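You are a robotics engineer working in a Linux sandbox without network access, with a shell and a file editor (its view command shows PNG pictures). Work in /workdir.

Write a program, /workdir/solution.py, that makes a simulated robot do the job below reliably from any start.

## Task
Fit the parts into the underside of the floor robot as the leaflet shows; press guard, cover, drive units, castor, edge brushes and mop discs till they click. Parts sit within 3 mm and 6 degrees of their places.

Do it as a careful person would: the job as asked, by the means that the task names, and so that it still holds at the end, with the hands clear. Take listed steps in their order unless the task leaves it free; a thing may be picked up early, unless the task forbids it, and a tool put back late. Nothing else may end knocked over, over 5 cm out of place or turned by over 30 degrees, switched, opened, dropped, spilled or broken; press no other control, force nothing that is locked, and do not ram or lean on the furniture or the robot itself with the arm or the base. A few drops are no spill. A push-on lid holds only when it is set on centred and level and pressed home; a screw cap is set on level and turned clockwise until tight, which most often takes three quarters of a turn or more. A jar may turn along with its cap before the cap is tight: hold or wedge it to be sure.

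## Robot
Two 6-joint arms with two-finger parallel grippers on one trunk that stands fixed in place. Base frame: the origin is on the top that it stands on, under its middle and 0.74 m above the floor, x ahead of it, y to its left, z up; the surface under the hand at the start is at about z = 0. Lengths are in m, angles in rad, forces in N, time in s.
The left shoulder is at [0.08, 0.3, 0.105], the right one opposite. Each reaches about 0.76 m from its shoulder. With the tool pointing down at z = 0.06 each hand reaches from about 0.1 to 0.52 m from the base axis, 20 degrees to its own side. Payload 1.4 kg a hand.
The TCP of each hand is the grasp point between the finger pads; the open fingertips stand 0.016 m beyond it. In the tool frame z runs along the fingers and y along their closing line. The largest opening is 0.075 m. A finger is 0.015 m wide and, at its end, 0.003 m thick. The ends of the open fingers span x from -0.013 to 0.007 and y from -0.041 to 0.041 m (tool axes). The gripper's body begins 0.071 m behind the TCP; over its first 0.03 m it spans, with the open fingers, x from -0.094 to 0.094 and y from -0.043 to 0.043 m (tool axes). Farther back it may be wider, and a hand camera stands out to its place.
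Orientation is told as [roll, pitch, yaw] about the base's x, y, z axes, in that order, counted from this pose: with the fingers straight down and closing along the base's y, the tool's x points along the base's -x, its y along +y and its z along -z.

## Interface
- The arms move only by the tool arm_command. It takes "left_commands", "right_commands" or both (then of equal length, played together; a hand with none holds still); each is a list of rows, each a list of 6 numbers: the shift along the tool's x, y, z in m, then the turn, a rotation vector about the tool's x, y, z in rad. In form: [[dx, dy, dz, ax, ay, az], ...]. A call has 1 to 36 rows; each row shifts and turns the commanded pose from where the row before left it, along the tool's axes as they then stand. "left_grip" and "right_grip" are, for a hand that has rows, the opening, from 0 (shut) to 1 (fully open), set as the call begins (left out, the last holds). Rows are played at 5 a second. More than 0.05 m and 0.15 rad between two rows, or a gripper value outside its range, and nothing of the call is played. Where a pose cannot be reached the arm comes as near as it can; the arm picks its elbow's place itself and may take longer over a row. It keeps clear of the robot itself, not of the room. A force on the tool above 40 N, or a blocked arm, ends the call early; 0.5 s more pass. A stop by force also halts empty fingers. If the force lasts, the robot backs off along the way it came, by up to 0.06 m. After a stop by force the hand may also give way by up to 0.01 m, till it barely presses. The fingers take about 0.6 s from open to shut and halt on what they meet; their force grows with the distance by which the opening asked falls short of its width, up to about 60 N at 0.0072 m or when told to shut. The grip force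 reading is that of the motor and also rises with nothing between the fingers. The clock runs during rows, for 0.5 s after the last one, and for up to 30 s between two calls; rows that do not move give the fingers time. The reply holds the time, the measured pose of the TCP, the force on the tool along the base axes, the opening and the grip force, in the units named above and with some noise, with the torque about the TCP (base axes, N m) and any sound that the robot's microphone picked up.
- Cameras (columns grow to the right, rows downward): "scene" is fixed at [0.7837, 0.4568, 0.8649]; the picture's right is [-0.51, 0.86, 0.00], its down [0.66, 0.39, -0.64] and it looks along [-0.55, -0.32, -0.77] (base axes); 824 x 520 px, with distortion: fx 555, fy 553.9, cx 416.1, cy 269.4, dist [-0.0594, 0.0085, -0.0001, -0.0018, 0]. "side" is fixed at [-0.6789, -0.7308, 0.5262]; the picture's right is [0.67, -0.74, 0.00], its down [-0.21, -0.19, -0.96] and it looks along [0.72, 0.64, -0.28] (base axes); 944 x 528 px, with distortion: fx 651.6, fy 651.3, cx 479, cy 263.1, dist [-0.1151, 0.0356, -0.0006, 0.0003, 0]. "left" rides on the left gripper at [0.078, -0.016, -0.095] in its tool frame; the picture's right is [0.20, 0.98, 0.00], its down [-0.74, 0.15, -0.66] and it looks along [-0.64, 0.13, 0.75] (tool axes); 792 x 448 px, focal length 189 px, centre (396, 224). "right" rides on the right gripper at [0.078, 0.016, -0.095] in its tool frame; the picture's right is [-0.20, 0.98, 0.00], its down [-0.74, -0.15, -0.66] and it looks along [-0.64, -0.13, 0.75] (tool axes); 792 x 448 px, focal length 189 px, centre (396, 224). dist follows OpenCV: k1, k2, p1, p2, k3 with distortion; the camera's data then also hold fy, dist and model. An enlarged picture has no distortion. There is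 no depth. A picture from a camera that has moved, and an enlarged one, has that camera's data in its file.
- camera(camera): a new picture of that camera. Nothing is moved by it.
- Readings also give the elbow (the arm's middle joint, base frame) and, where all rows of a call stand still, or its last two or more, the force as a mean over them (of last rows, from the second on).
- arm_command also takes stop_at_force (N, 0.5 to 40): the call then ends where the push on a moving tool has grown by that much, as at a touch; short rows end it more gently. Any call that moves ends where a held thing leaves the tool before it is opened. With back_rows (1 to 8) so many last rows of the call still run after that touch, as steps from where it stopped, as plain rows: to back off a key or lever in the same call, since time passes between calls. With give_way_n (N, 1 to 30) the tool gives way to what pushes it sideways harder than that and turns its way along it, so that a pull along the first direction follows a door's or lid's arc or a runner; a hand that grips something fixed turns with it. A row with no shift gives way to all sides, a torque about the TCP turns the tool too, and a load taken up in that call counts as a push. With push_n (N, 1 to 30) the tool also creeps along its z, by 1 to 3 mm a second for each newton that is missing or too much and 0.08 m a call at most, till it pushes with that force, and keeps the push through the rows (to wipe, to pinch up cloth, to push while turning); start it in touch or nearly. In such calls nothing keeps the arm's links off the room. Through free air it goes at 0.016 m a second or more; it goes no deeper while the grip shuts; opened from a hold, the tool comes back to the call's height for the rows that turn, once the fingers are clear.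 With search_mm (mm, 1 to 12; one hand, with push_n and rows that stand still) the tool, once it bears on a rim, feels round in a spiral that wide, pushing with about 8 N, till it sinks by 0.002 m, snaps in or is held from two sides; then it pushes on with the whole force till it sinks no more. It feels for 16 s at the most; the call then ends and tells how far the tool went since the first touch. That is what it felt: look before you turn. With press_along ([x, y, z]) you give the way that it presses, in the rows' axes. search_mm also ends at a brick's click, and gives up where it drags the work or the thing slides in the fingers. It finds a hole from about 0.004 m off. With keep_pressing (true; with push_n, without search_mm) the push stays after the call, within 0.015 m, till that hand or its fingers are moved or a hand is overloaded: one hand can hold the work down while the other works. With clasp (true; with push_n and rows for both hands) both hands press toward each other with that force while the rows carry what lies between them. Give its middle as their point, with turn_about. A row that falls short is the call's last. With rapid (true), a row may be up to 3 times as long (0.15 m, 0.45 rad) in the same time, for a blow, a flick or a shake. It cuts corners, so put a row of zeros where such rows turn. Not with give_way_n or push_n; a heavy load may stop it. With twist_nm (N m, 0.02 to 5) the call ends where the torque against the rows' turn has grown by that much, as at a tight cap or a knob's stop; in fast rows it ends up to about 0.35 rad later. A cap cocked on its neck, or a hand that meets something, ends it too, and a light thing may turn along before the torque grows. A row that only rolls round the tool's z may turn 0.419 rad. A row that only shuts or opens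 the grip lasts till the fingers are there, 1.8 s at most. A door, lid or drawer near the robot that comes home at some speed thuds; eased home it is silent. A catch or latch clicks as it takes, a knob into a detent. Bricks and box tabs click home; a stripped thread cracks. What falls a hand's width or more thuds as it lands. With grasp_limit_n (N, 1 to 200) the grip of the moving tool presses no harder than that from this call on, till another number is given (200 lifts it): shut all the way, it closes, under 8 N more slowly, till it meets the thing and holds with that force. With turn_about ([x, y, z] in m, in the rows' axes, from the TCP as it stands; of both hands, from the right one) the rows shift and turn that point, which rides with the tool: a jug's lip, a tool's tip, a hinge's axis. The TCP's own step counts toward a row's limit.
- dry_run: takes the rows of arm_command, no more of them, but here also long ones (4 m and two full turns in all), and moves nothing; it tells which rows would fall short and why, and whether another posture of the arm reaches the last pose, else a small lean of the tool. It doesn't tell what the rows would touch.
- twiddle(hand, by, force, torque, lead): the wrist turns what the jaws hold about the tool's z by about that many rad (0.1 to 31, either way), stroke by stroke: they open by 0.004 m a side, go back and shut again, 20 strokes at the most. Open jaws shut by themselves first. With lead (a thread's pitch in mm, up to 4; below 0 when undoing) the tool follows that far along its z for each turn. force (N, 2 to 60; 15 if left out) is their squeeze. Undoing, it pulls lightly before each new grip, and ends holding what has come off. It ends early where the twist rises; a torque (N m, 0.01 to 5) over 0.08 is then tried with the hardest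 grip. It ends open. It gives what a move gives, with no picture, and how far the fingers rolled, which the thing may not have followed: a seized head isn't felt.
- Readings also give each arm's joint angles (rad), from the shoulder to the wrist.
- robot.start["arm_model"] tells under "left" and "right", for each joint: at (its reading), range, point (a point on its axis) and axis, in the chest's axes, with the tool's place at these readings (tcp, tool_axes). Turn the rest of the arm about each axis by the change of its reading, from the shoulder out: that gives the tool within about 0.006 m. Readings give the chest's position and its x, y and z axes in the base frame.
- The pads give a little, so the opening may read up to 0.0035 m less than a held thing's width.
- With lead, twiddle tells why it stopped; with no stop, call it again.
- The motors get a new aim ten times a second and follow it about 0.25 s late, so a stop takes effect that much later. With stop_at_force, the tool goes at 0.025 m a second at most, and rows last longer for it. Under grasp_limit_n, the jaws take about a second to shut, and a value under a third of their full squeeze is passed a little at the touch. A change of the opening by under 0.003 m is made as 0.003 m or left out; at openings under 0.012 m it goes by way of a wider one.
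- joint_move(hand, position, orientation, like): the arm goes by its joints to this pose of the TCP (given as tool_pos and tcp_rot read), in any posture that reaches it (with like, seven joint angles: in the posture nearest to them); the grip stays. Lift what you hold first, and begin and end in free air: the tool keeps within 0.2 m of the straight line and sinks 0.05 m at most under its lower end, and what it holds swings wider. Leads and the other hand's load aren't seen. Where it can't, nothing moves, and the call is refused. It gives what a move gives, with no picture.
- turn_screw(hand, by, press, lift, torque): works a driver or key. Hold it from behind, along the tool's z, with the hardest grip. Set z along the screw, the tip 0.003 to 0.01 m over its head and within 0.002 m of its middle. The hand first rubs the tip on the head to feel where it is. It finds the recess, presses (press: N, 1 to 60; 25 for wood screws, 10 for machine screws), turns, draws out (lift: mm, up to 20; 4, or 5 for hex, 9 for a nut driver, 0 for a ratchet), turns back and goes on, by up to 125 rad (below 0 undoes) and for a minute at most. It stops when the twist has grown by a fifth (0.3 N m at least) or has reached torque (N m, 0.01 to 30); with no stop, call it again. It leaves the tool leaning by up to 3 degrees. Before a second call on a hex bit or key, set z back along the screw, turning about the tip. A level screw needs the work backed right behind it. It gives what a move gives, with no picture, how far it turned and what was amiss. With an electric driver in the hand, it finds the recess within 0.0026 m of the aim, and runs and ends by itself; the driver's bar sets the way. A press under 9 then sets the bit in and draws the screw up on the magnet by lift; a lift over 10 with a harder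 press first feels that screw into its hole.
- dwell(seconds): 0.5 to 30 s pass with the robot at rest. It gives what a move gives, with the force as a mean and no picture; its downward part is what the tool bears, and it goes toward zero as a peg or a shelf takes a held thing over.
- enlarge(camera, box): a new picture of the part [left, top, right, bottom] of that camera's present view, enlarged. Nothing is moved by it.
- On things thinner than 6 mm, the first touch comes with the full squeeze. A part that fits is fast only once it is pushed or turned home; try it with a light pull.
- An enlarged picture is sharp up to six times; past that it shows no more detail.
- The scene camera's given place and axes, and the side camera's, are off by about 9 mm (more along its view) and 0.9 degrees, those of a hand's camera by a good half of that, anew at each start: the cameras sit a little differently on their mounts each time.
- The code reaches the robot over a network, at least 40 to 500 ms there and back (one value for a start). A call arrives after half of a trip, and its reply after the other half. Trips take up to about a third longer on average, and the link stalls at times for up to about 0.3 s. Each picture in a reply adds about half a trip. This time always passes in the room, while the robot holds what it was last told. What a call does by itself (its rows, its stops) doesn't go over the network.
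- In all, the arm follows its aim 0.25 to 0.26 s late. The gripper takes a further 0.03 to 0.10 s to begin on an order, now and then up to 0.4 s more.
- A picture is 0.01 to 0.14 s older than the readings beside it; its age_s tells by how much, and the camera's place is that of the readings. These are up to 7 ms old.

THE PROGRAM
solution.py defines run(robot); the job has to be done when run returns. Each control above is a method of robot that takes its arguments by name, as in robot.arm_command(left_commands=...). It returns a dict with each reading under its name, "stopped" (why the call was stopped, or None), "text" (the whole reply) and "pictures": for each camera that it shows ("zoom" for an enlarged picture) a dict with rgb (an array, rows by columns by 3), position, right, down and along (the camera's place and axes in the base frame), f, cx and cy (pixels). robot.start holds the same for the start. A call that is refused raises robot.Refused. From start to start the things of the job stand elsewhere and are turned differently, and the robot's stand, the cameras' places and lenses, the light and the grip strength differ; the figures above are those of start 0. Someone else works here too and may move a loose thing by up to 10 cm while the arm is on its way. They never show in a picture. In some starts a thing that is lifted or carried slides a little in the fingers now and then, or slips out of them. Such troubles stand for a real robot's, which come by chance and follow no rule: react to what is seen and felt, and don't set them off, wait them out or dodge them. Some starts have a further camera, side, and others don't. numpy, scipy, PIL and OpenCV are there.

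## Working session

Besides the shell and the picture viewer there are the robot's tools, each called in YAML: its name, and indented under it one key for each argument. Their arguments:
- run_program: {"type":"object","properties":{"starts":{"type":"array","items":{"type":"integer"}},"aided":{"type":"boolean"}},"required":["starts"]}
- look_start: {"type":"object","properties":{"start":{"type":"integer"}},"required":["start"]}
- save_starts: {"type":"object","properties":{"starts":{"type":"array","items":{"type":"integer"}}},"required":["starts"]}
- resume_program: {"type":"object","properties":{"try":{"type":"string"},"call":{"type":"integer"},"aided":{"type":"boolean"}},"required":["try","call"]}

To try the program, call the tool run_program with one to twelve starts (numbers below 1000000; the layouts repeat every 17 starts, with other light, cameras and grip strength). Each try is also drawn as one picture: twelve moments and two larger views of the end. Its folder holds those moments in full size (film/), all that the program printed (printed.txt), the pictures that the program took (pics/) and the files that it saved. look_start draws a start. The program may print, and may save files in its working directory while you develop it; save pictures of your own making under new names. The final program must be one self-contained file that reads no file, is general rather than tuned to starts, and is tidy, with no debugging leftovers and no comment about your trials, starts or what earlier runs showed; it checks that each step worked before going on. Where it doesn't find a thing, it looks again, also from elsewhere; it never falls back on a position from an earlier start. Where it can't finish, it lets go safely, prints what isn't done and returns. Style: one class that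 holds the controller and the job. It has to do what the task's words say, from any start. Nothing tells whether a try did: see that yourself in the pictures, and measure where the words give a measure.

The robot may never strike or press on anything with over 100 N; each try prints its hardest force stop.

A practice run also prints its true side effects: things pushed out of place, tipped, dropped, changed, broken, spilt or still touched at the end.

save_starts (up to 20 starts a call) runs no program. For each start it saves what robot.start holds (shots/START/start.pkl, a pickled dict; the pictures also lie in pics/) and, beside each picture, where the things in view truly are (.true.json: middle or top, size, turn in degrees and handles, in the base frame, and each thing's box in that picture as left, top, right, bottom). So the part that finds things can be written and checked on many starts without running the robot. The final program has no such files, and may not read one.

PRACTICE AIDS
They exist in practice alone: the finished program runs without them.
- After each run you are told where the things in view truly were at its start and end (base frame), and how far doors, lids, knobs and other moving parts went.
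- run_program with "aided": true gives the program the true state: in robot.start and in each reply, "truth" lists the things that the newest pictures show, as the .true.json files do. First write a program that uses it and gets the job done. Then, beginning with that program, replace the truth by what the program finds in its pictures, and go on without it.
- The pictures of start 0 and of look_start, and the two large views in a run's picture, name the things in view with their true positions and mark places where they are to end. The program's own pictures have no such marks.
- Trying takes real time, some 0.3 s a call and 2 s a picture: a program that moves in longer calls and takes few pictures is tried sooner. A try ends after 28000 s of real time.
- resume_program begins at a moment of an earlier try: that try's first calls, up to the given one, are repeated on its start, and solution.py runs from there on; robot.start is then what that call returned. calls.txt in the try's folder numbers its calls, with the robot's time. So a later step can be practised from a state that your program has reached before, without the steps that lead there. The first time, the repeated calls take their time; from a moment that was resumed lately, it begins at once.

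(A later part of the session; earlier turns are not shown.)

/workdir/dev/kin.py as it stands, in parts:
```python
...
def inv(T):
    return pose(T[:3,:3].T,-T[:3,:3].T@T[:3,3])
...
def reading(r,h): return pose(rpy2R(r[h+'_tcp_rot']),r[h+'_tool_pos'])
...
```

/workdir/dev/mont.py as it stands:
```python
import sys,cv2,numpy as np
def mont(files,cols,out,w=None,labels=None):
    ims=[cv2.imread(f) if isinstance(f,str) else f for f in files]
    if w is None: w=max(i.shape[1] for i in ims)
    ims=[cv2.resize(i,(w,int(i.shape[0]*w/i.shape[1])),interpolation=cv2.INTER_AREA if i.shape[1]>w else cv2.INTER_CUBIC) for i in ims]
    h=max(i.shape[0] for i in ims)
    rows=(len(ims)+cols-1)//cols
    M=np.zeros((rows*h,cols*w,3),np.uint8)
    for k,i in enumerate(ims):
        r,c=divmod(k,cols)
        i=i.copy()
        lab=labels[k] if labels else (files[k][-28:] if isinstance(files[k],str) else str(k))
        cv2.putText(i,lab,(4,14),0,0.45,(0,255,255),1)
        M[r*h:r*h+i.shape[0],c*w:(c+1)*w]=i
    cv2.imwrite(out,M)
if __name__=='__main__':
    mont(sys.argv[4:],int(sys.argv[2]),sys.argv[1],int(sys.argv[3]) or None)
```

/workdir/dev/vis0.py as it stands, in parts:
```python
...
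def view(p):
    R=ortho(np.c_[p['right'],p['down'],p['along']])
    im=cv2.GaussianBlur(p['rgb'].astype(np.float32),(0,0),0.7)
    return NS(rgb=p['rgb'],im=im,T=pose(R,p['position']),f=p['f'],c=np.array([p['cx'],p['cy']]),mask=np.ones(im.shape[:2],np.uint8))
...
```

View /workdir/tmp/m1.png

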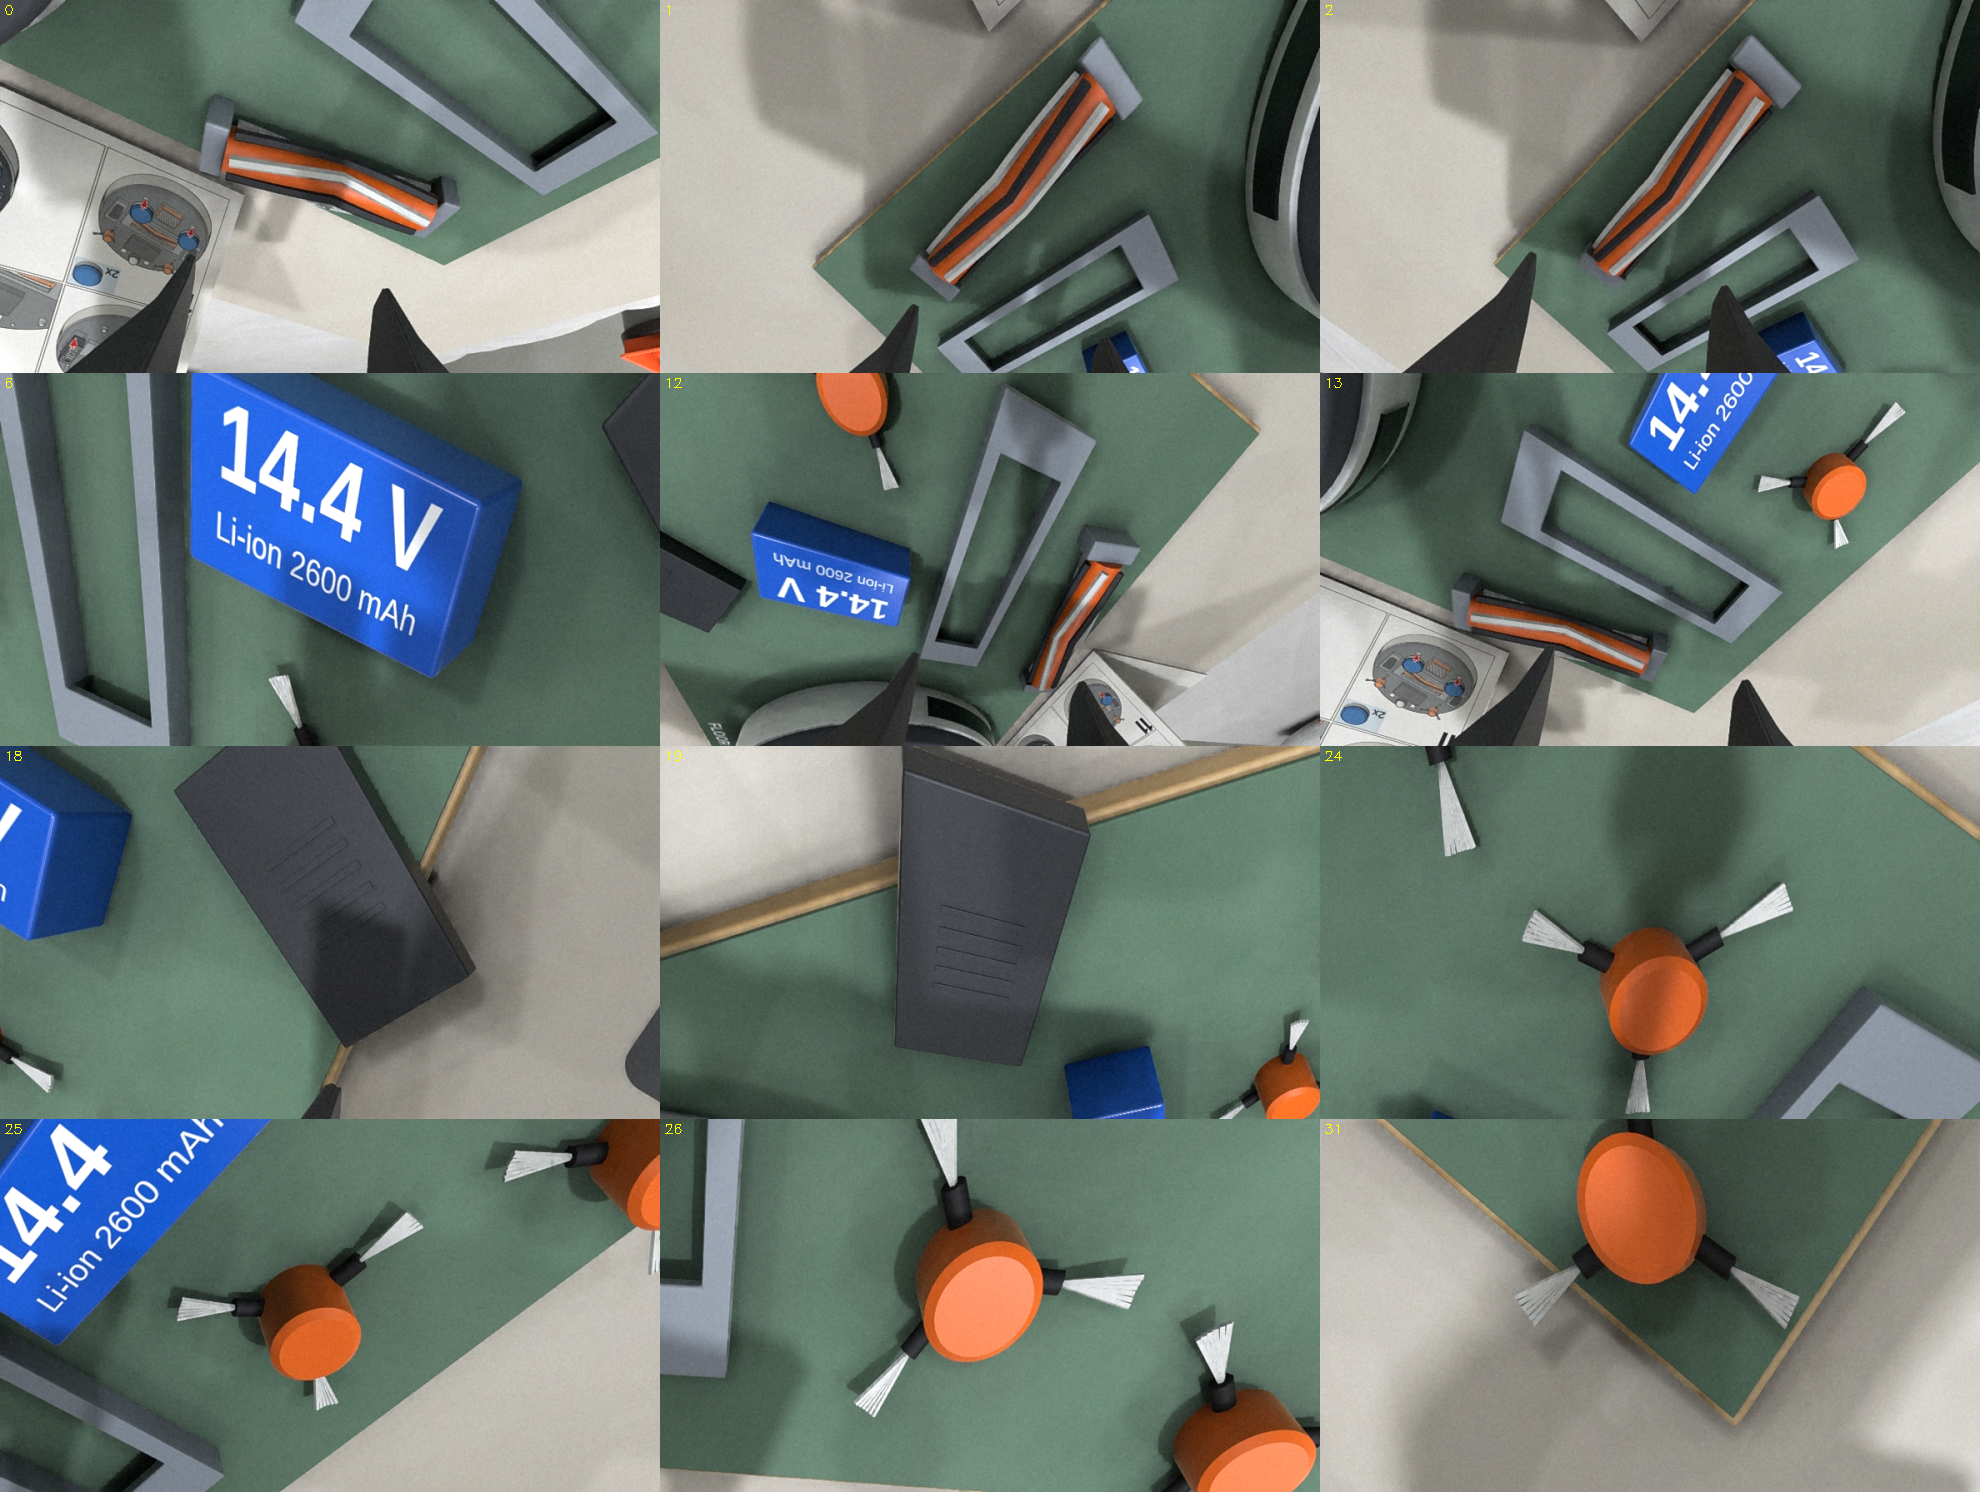

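View /workdir/tmp/m2.png

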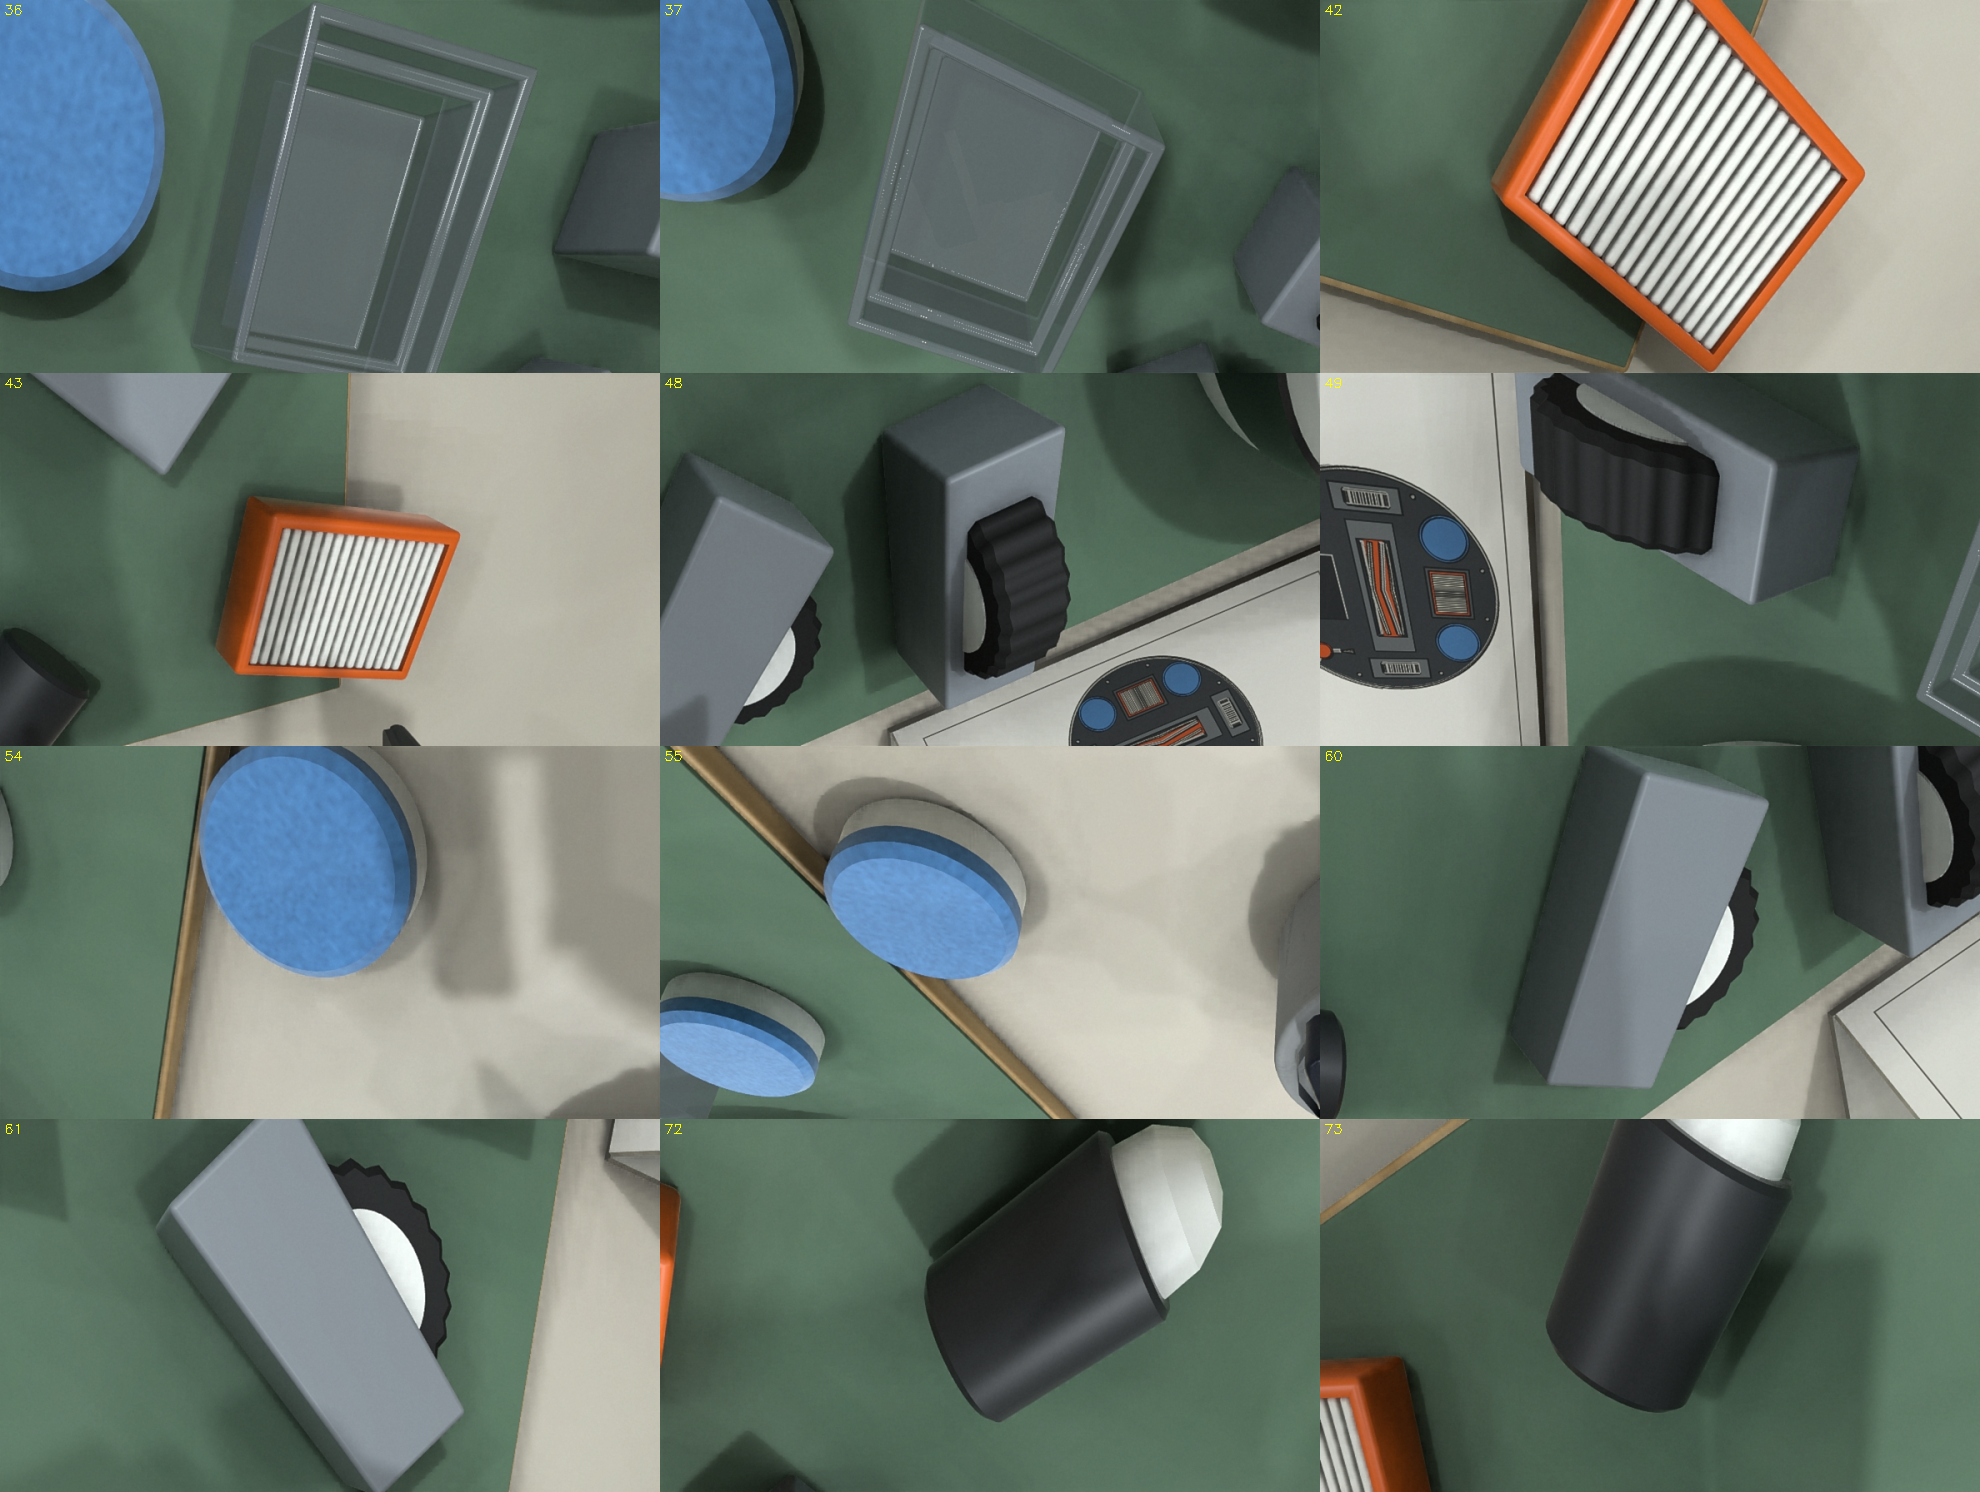

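```bash
cd /workdir
cat > solution.py <<'E'
import sys,time,pickle,json
sys.path.insert(0,'/workdir/dev')
from kin import *
def proj(p,X):
    d=np.asarray(X)-p['position']; return np.array([p['cx']+p['f']*d@p['right']/(d@p['along']),p['cy']+p['f']*d@p['down']/(d@p['along'])])
def run(robot):
    data=[]
    for h,s in (('left',1),('right',-1)):
        r=robot.joint_move(hand=h,position=[0.25,s*0.45,0.17],orientation=[0,-0.1,0])
        r=robot.joint_move(hand=h,position=[0.15,s*0.5,0.15],orientation=[0,0,s*1.0])
        for g in (1,0.6,0.3,0):
            r=robot.arm_command(**{h+'_commands':[[0]*6]*6,h+'_grip':g})
            z=robot.enlarge(camera=h,box=[230,160,570,352])['pictures']['zoom']
            z2=robot.enlarge(camera=h,box=[310,170,490,272])['pictures']['zoom']
            data.append(dict(h=h,g=g,r={k:v for k,v in r.items() if k!='text'},zoom=z,zoom2=z2))
            print(h,g,r[h+'_opening'],r[h+'_grasp_force'])
        r=robot.arm_command(**{h+'_commands':[[0]*6]*4,h+'_grip':1})
    other=[]
    robot.joint_move(hand='right',position=[0.25,-0.14,0.2],orientation=[0.6,0,1.5])
    for rpy in ([0,0,0],[0,0,-1.57],[0,0,-0.8],[0,0,0.8],[-0.6,0,0],[-0.8,0,-1.57]):
        try: r=robot.joint_move(hand='left',position=[0.25,0.1,0.17],orientation=rpy)
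        except robot.Refused as e: print(e); continue
        r=robot.dwell(seconds=0.8)
        pic=robot.camera(camera='right')['pictures']['right']
        other.append(dict(r=r,pic=pic))
    pickle.dump(dict(start=robot.start,data=data,other=other),open('data.pkl','wb'))
E
```

```text
(no output)
```

run_program:
  starts: [0,17,34,51]

```text
start 0: the program crashed; ended at 32 s after 31 calls; force stops 0; side effects: none; picture: runs/007_start0/film.png
truly, at the start (base frame, m): floor robot middle [0.343, 0.17, 0.049], turned -90.0 degrees; brush roller middle [0.455, 0.416, 0.028], turned 101.0 degrees; battery pack middle [0.292, 0.421, 0.028], turned 178.0 degrees; dust box middle [0.33, -0.04, 0.029], turned -90.0 degrees; filter cassette middle [0.485, -0.18, 0.022], turned -17.0 degrees; roller guard middle [0.375, 0.44, 0.019], turned -90.0 degrees; battery cover middle [0.195, 0.39, 0.018], turned 149.0 degrees; drive unit middle [0.435, -0.02, 0.039], turned -90.0 degrees; edge brush middle [0.287, 0.5, 0.023], turned -90.0 degrees; mop disc middle [0.144, -0.072, 0.011], turned -118.0 degrees; drive unit middle [0.427, -0.09, 0.026], turned 44.0 degrees; edge brush middle [0.207, 0.534, 0.023], turned -81.0 degrees; mop disc middle [0.256, -0.038, 0.023], turned -6.0 degrees; ball castor middle [0.382, -0.191, 0.026], turned -141.0 degrees; floor robot board middle [0.335, 0.17, 0.006], turned -90.0 degrees; floor robot leaflet middle [0.612, 0.173, 0.133], turned -91.0 degrees
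truly, at the end (base frame, m): floor robot middle [0.343, 0.17, 0.049], turned -90.0 degrees; brush roller middle [0.455, 0.416, 0.028], turned 101.0 degrees; battery pack middle [0.292, 0.421, 0.028], turned 178.0 degrees; dust box middle [0.33, -0.04, 0.029], turned -90.0 degrees; filter cassette middle [0.485, -0.18, 0.022], turned -17.0 degrees; roller guard middle [0.375, 0.44, 0.019], turned -90.0 degrees; battery cover middle [0.195, 0.39, 0.018], turned 149.0 degrees; drive unit middle [0.435, -0.02, 0.039], turned -90.0 degrees; edge brush middle [0.287, 0.5, 0.023], turned -90.0 degrees; mop disc middle [0.144, -0.072, 0.011], turned -118.0 degrees; drive unit middle [0.427, -0.09, 0.026], turned 44.0 degrees; edge brush middle [0.207, 0.534, 0.023], turned -81.0 degrees; mop disc middle [0.256, -0.038, 0.023], turned -6.0 degrees; ball castor middle [0.382, -0.191, 0.026], turned -141.0 degrees; teal card box right front ear middle [-0.027, 0.363, -0.103], turned to -0.0 degrees (shut 90.0, open 0.0); teal card box right side middle [-0.027, 0.272, -0.103], turned to 0.0 degrees (shut 90.0, open 0.0)
truly, parts that move: teal card box right front ear turns from 90 (shut) to 0 (open) degrees: -0 at the start, -0 to -0 on the way, -0 at the end; teal card box right side turns from 90 (shut) to 0 (open) degrees: 0 at the start, 0 to 0 on the way, 0 at the end
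left 1 0.075 0.0
left 0.6 0.045 0.0
left 0.3 0.0229 0.1
left 0 0.0 45.9
right 1 0.075 0.0
right 0.6 0.045 0.0
right 0.3 0.0229 0.0
right 0 0.0 46.1
Traceback (most recent call last):
  File "solution.py", line 19, in run
    robot.joint_move(hand='right',position=[0.25,-0.14,0.2],orientation=[0.6,0,1.5])
    ~~~~~~~~~~~~~~~~^^^^^^^^^^^^^^^^^^^^^^^^^^^^^^^^^^^^^^^^^^^^^^^^^^^^^^^^^^^^^^^^
Refused: it found no way there; nothing moved

start 17: the program crashed; ended at 36 s after 31 calls; force stops 0; side effects: none; picture: runs/007_start17/film.png
truly, at the start (base frame, m): floor robot middle [0.343, 0.17, 0.049], turned -90.0 degrees; brush roller middle [0.455, 0.416, 0.028], turned 101.0 degrees; battery pack middle [0.292, 0.421, 0.028], turned 178.0 degrees; dust box middle [0.33, -0.04, 0.029], turned -90.0 degrees; filter cassette middle [0.485, -0.18, 0.022], turned -17.0 degrees; roller guard middle [0.375, 0.44, 0.019], turned -90.0 degrees; battery cover middle [0.195, 0.39, 0.018], turned 149.0 degrees; drive unit middle [0.435, -0.02, 0.039], turned -90.0 degrees; edge brush middle [0.287, 0.5, 0.023], turned -90.0 degrees; mop disc middle [0.144, -0.072, 0.011], turned -118.0 degrees; drive unit middle [0.427, -0.09, 0.026], turned 44.0 degrees; edge brush middle [0.207, 0.534, 0.023], turned -81.0 degrees; mop disc middle [0.256, -0.038, 0.023], turned -6.0 degrees; ball castor middle [0.382, -0.191, 0.026], turned -141.0 degrees; floor robot board middle [0.335, 0.17, 0.006], turned -90.0 degrees; floor robot leaflet middle [0.612, 0.173, 0.133], turned -91.0 degrees
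truly, at the end (base frame, m): floor robot middle [0.343, 0.17, 0.049], turned -90.0 degrees; brush roller middle [0.455, 0.416, 0.028], turned 101.0 degrees; battery pack middle [0.292, 0.421, 0.028], turned 178.0 degrees; dust box middle [0.33, -0.04, 0.029], turned -90.0 degrees; filter cassette middle [0.485, -0.18, 0.022], turned -17.0 degrees; roller guard middle [0.375, 0.44, 0.019], turned -90.0 degrees; battery cover middle [0.195, 0.39, 0.018], turned 149.0 degrees; drive unit middle [0.435, -0.02, 0.039], turned -90.0 degrees; edge brush middle [0.287, 0.5, 0.023], turned -90.0 degrees; mop disc middle [0.144, -0.072, 0.011], turned -118.0 degrees; drive unit middle [0.427, -0.09, 0.026], turned 44.0 degrees; edge brush middle [0.207, 0.534, 0.023], turned -81.0 degrees; mop disc middle [0.256, -0.038, 0.023], turned -6.0 degrees; ball castor middle [0.382, -0.191, 0.026], turned -141.0 degrees; teal card box right front ear middle [-0.027, 0.363, -0.103], turned to -0.0 degrees (shut 90.0, open 0.0); teal card box right side middle [-0.027, 0.272, -0.103], turned to 0.0 degrees (shut 90.0, open 0.0)
truly, parts that move: teal card box right front ear turns from 90 (shut) to 0 (open) degrees: -0 at the start, -0 to -0 on the way, -0 at the end; teal card box right side turns from 90 (shut) to 0 (open) degrees: 0 at the start, 0 to 0 on the way, 0 at the end
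left 1 0.075 0.1
left 0.6 0.0449 0.1
left 0.3 0.0231 0.0
left 0 0.0 45.7
right 1 0.075 0.0
right 0.6 0.0449 0.1
right 0.3 0.0231 0.1
right 0 0.0 45.5
Traceback (most recent call last):
  File "solution.py", line 19, in run
    robot.joint_move(hand='right',position=[0.25,-0.14,0.2],orientation=[0.6,0,1.5])
    ~~~~~~~~~~~~~~~~^^^^^^^^^^^^^^^^^^^^^^^^^^^^^^^^^^^^^^^^^^^^^^^^^^^^^^^^^^^^^^^^
Refused: it found no way there; nothing moved

start 34: the program crashed; ended at 26 s after 31 calls; force stops 0; side effects: none; picture: runs/007_start34/film.png
truly, at the start (base frame, m): floor robot middle [0.343, 0.17, 0.049], turned -90.0 degrees; brush roller middle [0.455, 0.416, 0.028], turned 101.0 degrees; battery pack middle [0.292, 0.421, 0.028], turned 178.0 degrees; dust box middle [0.33, -0.04, 0.029], turned -90.0 degrees; filter cassette middle [0.485, -0.18, 0.022], turned -17.0 degrees; roller guard middle [0.375, 0.44, 0.019], turned -90.0 degrees; battery cover middle [0.195, 0.39, 0.018], turned 149.0 degrees; drive unit middle [0.435, -0.02, 0.039], turned -90.0 degrees; edge brush middle [0.287, 0.5, 0.023], turned -90.0 degrees; mop disc middle [0.144, -0.072, 0.011], turned -118.0 degrees; drive unit middle [0.427, -0.09, 0.026], turned 44.0 degrees; edge brush middle [0.207, 0.534, 0.023], turned -81.0 degrees; mop disc middle [0.256, -0.038, 0.023], turned -6.0 degrees; ball castor middle [0.382, -0.191, 0.026], turned -141.0 degrees; floor robot board middle [0.335, 0.17, 0.006], turned -90.0 degrees; floor robot leaflet middle [0.612, 0.173, 0.133], turned -91.0 degrees
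truly, at the end (base frame, m): floor robot middle [0.343, 0.17, 0.049], turned -90.0 degrees; brush roller middle [0.455, 0.416, 0.028], turned 101.0 degrees; battery pack middle [0.292, 0.421, 0.028], turned 178.0 degrees; dust box middle [0.33, -0.04, 0.029], turned -90.0 degrees; filter cassette middle [0.485, -0.18, 0.022], turned -17.0 degrees; roller guard middle [0.375, 0.44, 0.019], turned -90.0 degrees; battery cover middle [0.195, 0.39, 0.018], turned 149.0 degrees; drive unit middle [0.435, -0.02, 0.039], turned -90.0 degrees; edge brush middle [0.287, 0.5, 0.023], turned -90.0 degrees; mop disc middle [0.144, -0.072, 0.011], turned -118.0 degrees; drive unit middle [0.427, -0.09, 0.026], turned 44.0 degrees; edge brush middle [0.207, 0.534, 0.023], turned -81.0 degrees; mop disc middle [0.256, -0.038, 0.023], turned -6.0 degrees; ball castor middle [0.382, -0.191, 0.026], turned -141.0 degrees; floor robot board middle [0.335, 0.17, 0.006], turned -90.0 degrees
left 1 0.075 0.1
left 0.6 0.045 0.1
left 0.3 0.023 0.1
left 0 0.0 46.0
right 1 0.075 0.2
right 0.6 0.045 0.0
right 0.3 0.023 0.0
right 0 0.0 46.1
Traceback (most recent call last):
  File "solution.py", line 19, in run
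    robot.joint_move(hand='right',position=[0.25,-0.14,0.2],orientation=[0.6,0,1.5])
    ~~~~~~~~~~~~~~~~^^^^^^^^^^^^^^^^^^^^^^^^^^^^^^^^^^^^^^^^^^^^^^^^^^^^^^^^^^^^^^^^
Refused: it found no way there; nothing moved

start 51: the program crashed; ended at 27 s after 31 calls; force stops 0; side effects: none; picture: runs/007_start51/film.png
truly, at the start (base frame, m): floor robot middle [0.343, 0.17, 0.049], turned -90.0 degrees; brush roller middle [0.455, 0.416, 0.028], turned 101.0 degrees; battery pack middle [0.292, 0.421, 0.028], turned 178.0 degrees; dust box middle [0.33, -0.04, 0.029], turned -90.0 degrees; filter cassette middle [0.485, -0.18, 0.022], turned -17.0 degrees; roller guard middle [0.375, 0.44, 0.019], turned -90.0 degrees; battery cover middle [0.195, 0.39, 0.018], turned 149.0 degrees; drive unit middle [0.435, -0.02, 0.039], turned -90.0 degrees; edge brush middle [0.287, 0.5, 0.023], turned -90.0 degrees; mop disc middle [0.144, -0.072, 0.011], turned -118.0 degrees; drive unit middle [0.427, -0.09, 0.026], turned 44.0 degrees; edge brush middle [0.207, 0.534, 0.023], turned -81.0 degrees; mop disc middle [0.256, -0.038, 0.023], turned -6.0 degrees; ball castor middle [0.382, -0.191, 0.026], turned -141.0 degrees; floor robot board middle [0.335, 0.17, 0.006], turned -90.0 degrees; floor robot leaflet middle [0.612, 0.173, 0.133], turned -91.0 degrees
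truly, at the end (base frame, m): floor robot middle [0.343, 0.17, 0.049], turned -90.0 degrees; brush roller middle [0.455, 0.416, 0.028], turned 101.0 degrees; battery pack middle [0.292, 0.421, 0.028], turned 178.0 degrees; dust box middle [0.33, -0.04, 0.029], turned -90.0 degrees; filter cassette middle [0.485, -0.18, 0.022], turned -17.0 degrees; roller guard middle [0.375, 0.44, 0.019], turned -90.0 degrees; battery cover middle [0.195, 0.39, 0.018], turned 149.0 degrees; drive unit middle [0.435, -0.02, 0.039], turned -90.0 degrees; edge brush middle [0.287, 0.5, 0.023], turned -90.0 degrees; mop disc middle [0.144, -0.072, 0.011], turned -118.0 degrees; drive unit middle [0.427, -0.09, 0.026], turned 44.0 degrees; edge brush middle [0.207, 0.534, 0.023], turned -81.0 degrees; mop disc middle [0.256, -0.038, 0.023], turned -6.0 degrees; ball castor middle [0.382, -0.191, 0.026], turned -141.0 degrees; teal card box right front ear middle [-0.027, 0.363, -0.103], turned to -0.0 degrees (shut 90.0, open 0.0); teal card box right side middle [-0.027, 0.272, -0.103], turned to 0.0 degrees (shut 90.0, open 0.0)
truly, parts that move: teal card box right front ear turns from 90 (shut) to 0 (open) degrees: -0 at the start, -0 to -0 on the way, -0 at the end; teal card box right side turns from 90 (shut) to 0 (open) degrees: 0 at the start, 0 to 0 on the way, 0 at the end
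left 1 0.0749 0.2
left 0.6 0.045 0.1
left 0.3 0.023 0.0
left 0 0.0 46.0
right 1 0.0749 0.1
right 0.6 0.045 0.0
right 0.3 0.023 0.0
right 0 0.0 45.9
Traceback (most recent call last):
  File "solution.py", line 19, in run
    robot.joint_move(hand='right',position=[0.25,-0.14,0.2],orientation=[0.6,0,1.5])
    ~~~~~~~~~~~~~~~~^^^^^^^^^^^^^^^^^^^^^^^^^^^^^^^^^^^^^^^^^^^^^^^^^^^^^^^^^^^^^^^^
Refused: it found no way there; nothing moved
```

```bash
cd /workdir; ls runs; python3 - <<E
import pickle,sys
sys.path.insert(0,'dev')
from mont import mont
import numpy as np
X=pickle.load(open('runs/007_start0/data.pkl','rb')); D=X['data']
b=lambda im:np.clip((im[:,:,::-1]/255.)**0.6*330,0,255).astype(np.uint8)
mont([b(D[0]['zoom']['rgb']),b(D[0]['zoom2']['rgb']),b(D[3]['zoom']['rgb']),b(D[4]['zoom']['rgb'])]+[b(o['pic']['rgb']) for o in X['other'][:2]],2,'tmp/m1.png')
for d in (D[0],D[3],D[4]): print([(d[k]['f'],d[k]['cx'],d[k]['cy']) for k in ('zoom','zoom2')])
E
```

```text
002_start16
004_start0
005_start0
005_start2
006_start0
007_start0
007_start17
007_start34
007_start51Traceback (most recent call last):
  File "<stdin>", line 5, in <module>
FileNotFoundError: [Errno 2] No such file or directory: 'runs/007_start0/data.pkl'
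```

View /workdir/tmp/m1.png

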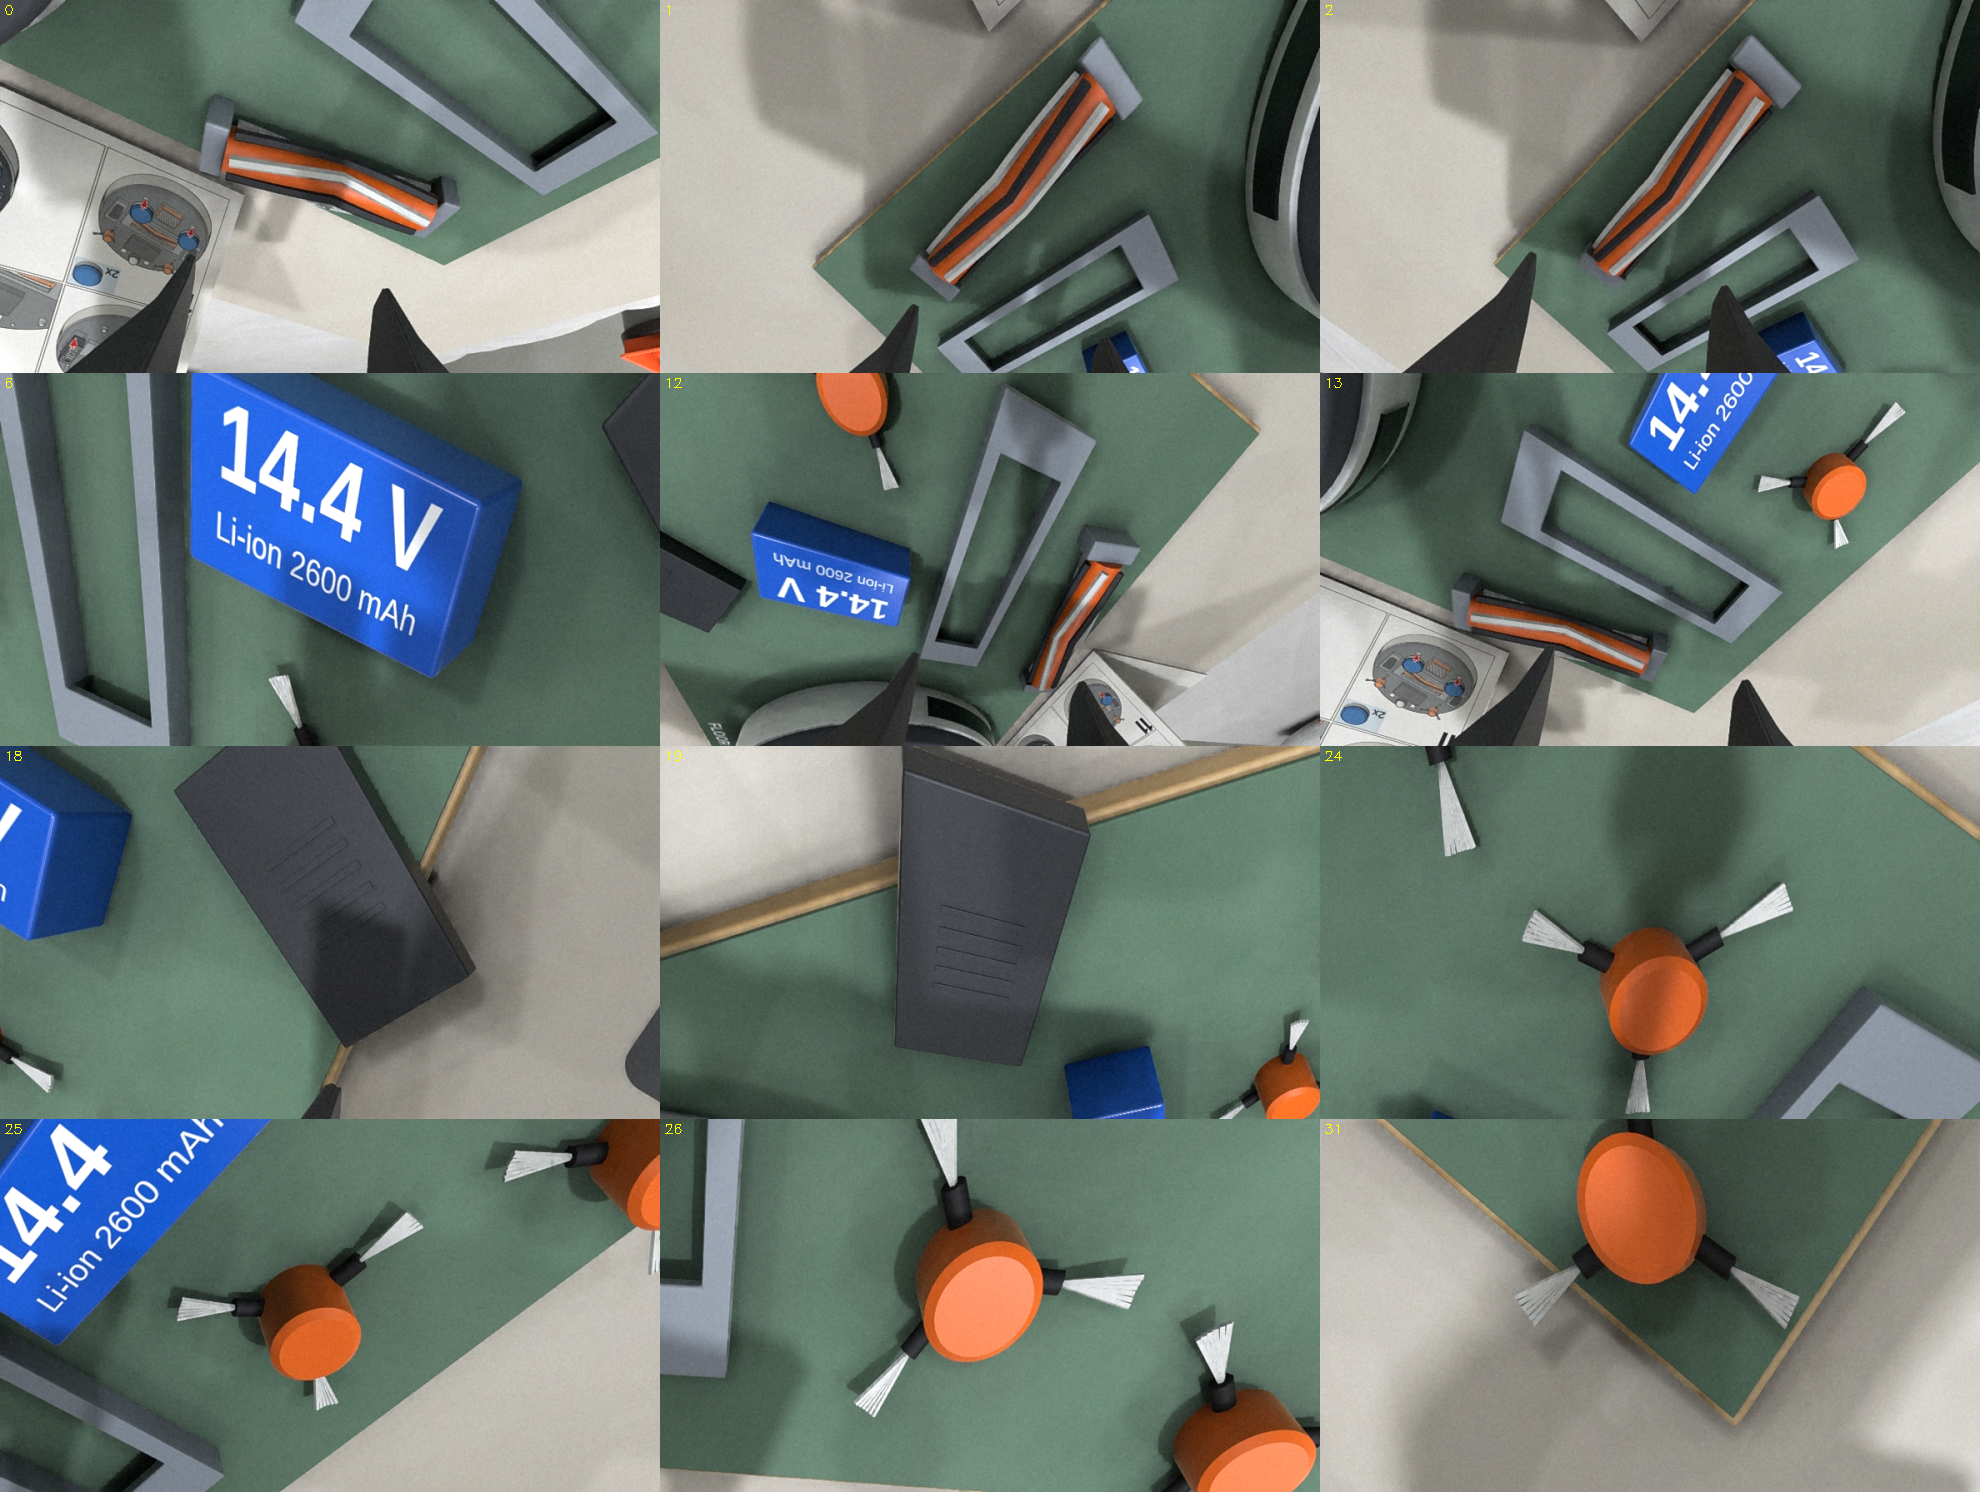

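```bash
cd /workdir
ls runs/007_start0/pics | grep zoom.png | tr '\n' ' '; python3 - <<E
import pickle,sys,glob,cv2,json
sys.path.insert(0,'dev')
from mont import mont
import numpy as np
F=sorted(glob.glob('runs/007_start0/pics/*zoom.png'))
b=lambda i:np.clip((cv2.imread(F[i])/255.)**0.6*330,0,255).astype(np.uint8)
mont([b(i) for i in (0,1,4,8)],2,'tmp/m3.png')
for i in (0,1,4,8): d=json.load(open(F[i][:-3]+'json')); print(d['f'],d['cx'],d['cy'])
E
```

```text
004_zoom.png 005_zoom.png 008_zoom.png 009_zoom.png 012_zoom.png 013_zoom.png 015_zoom.png 016_zoom.png 022_zoom.png 023_zoom.png 026_zoom.png 027_zoom.png 030_zoom.png 031_zoom.png 033_zoom.png 034_zoom.png 440.4 386.7 149.5
830.5 378.4 237.2
440.4 386.7 149.5
440.4 386.7 149.5
```

View /workdir/tmp/m3.png

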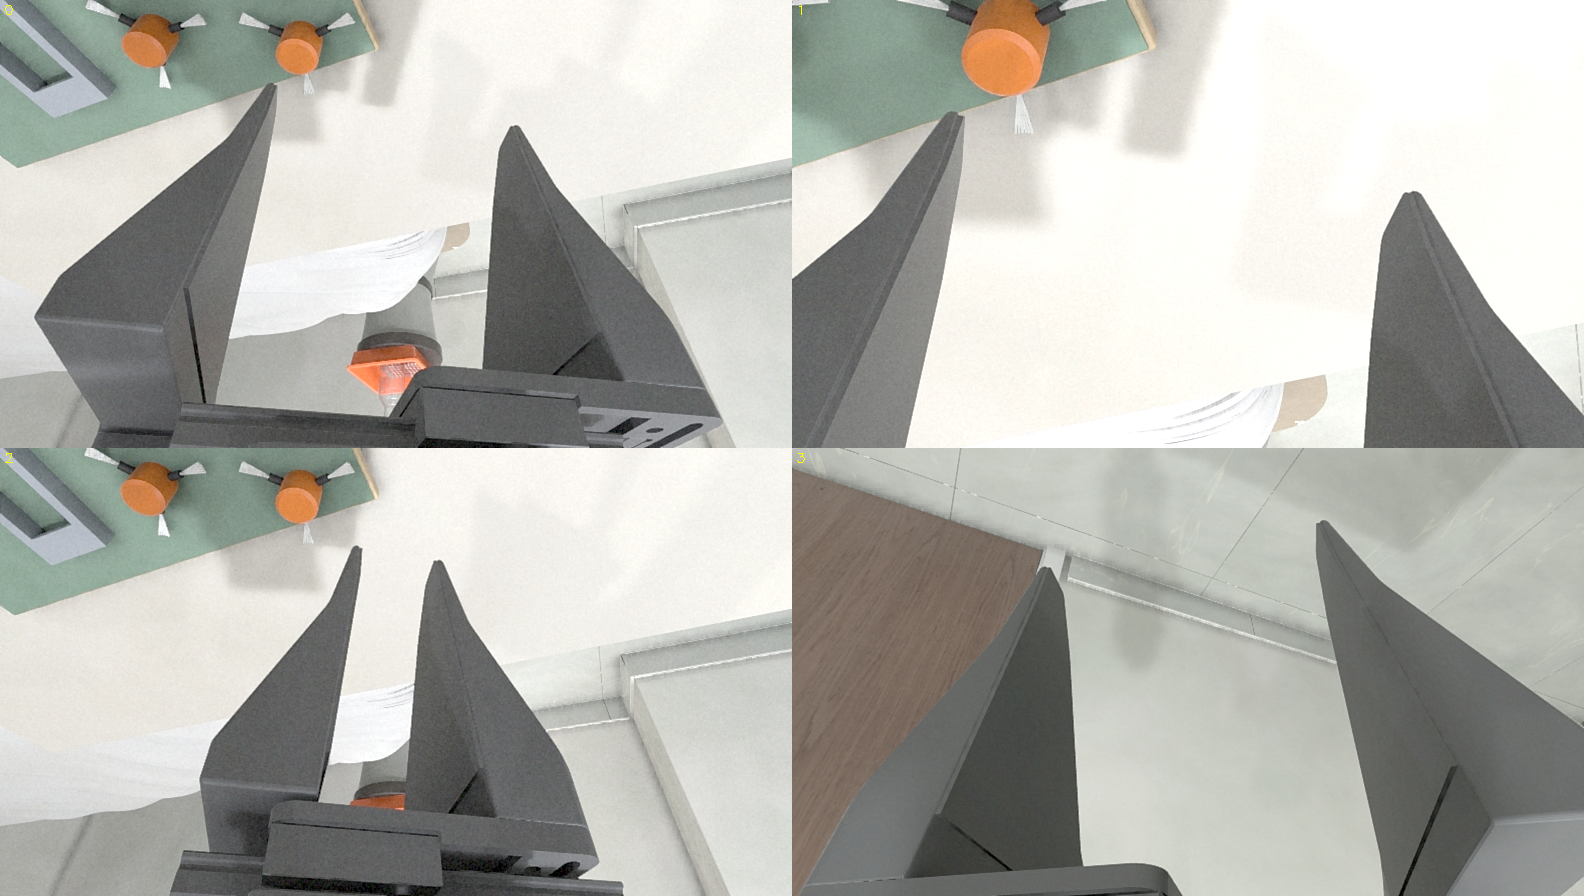

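```bash
cd /workdir/dev; cat > ba_finger.py <<'E'
import pickle,glob,json
from vis0 import *
from mont import mont
np.set_printoptions(precision=2,suppress=True,linewidth=200)
st=pickle.load(open('../shots/0/start.pkl','rb'))
TC={h:inv(reading(st,h))@view(st['pictures'][h]).T for h in ('left','right')}
print(TC['left'][:3]*[1e3,1e3,1e3,1e3])
def load(f):
    p=json.load(open(f[:-3]+'json')); p['rgb']=cv2.imread(f)[:,:,::-1]; return view(p)
F=sorted(glob.glob('../runs/007_start0/pics/*zoom.png'))
def ray(v,u): return TC['left'][:3,3],TC['left'][:3,:3]@np.r_[(np.array(u)-v.c)/v.f,1]
def tri(v1,u1,o1,v2,u2,o2,s):
    a,d=ray(v1,u1); b,e=ray(v2,u2); a=a-[0,s*o1/2,0]; b=b-[0,s*o2/2,0]
    t=np.linalg.lstsq(np.c_[d,-e],b-a,rcond=None)[0]; return (a+t[0]*d)*1e3,np.linalg.norm(a+t[0]*d-b-t[1]*e)*1e3
v1,v2=load(F[0]),load(F[4])
for n,u1,u2,s in [('tipL',(273,84),(358,98),-1),('tipR',(515,126),(438,113),1),('backR',(499,152),(424,140),1),('kneeL',(229,137),(330,152),-1),('kneeR',(558,189),(469,174),1),('shL',(61,275),(211,295),-1),('baseL',(35,317),(200,331),-1),('slitR',(601,335),(481,322),1),('blockR',(428,367),(283,352),1),('blockR2',(703,388),(584,377),1)]:
    print(n,tri(v1,u1,0.075,v2,u2,0.023,s))
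for u,s in [((484,365),1),((490,240),1),((499,152),1),((515,126),1),((601,335),1),((556,374),1),((217,400),-1),((250,240),-1),((274,130),-1),((186,289),-1),((163,326),-1)]:
    a,d=ray(v1,u); print(u,(a+d*(s*0.0375-a[1])/d[1])*1e3)
E
python3 ba_finger.py
```

```text
[[ 202.7  -738.23 -643.37   78.7 ]
 [ 979.24  152.13  133.96  -16.41]
 [  -1.02 -657.17  753.75  -94.96]]
tipL (array([ 0.66,  2.24, 18.49]), np.float64(0.12934477882562403))
tipR (array([ 0.61,  5.01, 18.05]), np.float64(0.013760592702605592))
backR (array([-9.35,  2.91, 15.84]), np.float64(0.003984842530570498))
kneeL (array([ 0.15, -3.89, -7.61]), np.float64(0.08677442507310693))
kneeR (array([ 1.48, 10.79, -9.94]), np.float64(0.41381449047598245))
shL (array([  0.14, -21.72, -50.56]), np.float64(0.7183647998731905))
baseL (array([  0.46, -21.43, -58.61]), np.float64(0.21324772046041912))
slitR (array([  1.1 ,   7.26, -51.75]), np.float64(0.08056026232556582))
blockR (array([ -0.05, -29.95, -60.79]), np.float64(0.32694173680926386))
blockR2 (array([ -0.71,  27.45, -59.82]), np.float64(0.04780039106189068))
(484, 365) [-43.13  37.5  -40.13]
(490, 240) [-23.35  37.5  -10.53]
(499, 152) [-4.84 37.5  10.16]
(515, 126) [ 7.24 37.5   8.44]
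(601, 335) [ 10.31  37.5  -56.88]
(556, 374) [ -7.65  37.5  -56.6 ]
(217, 400) [-74.76 -37.5  -43.82]
(250, 240) [-51.72 -37.5   -0.86]
(274, 130) [-34.55 -37.5   38.9 ]
(186, 289) [  1.28 -37.5  -51.36]
(163, 326) [  6.04 -37.5  -60.73]
```

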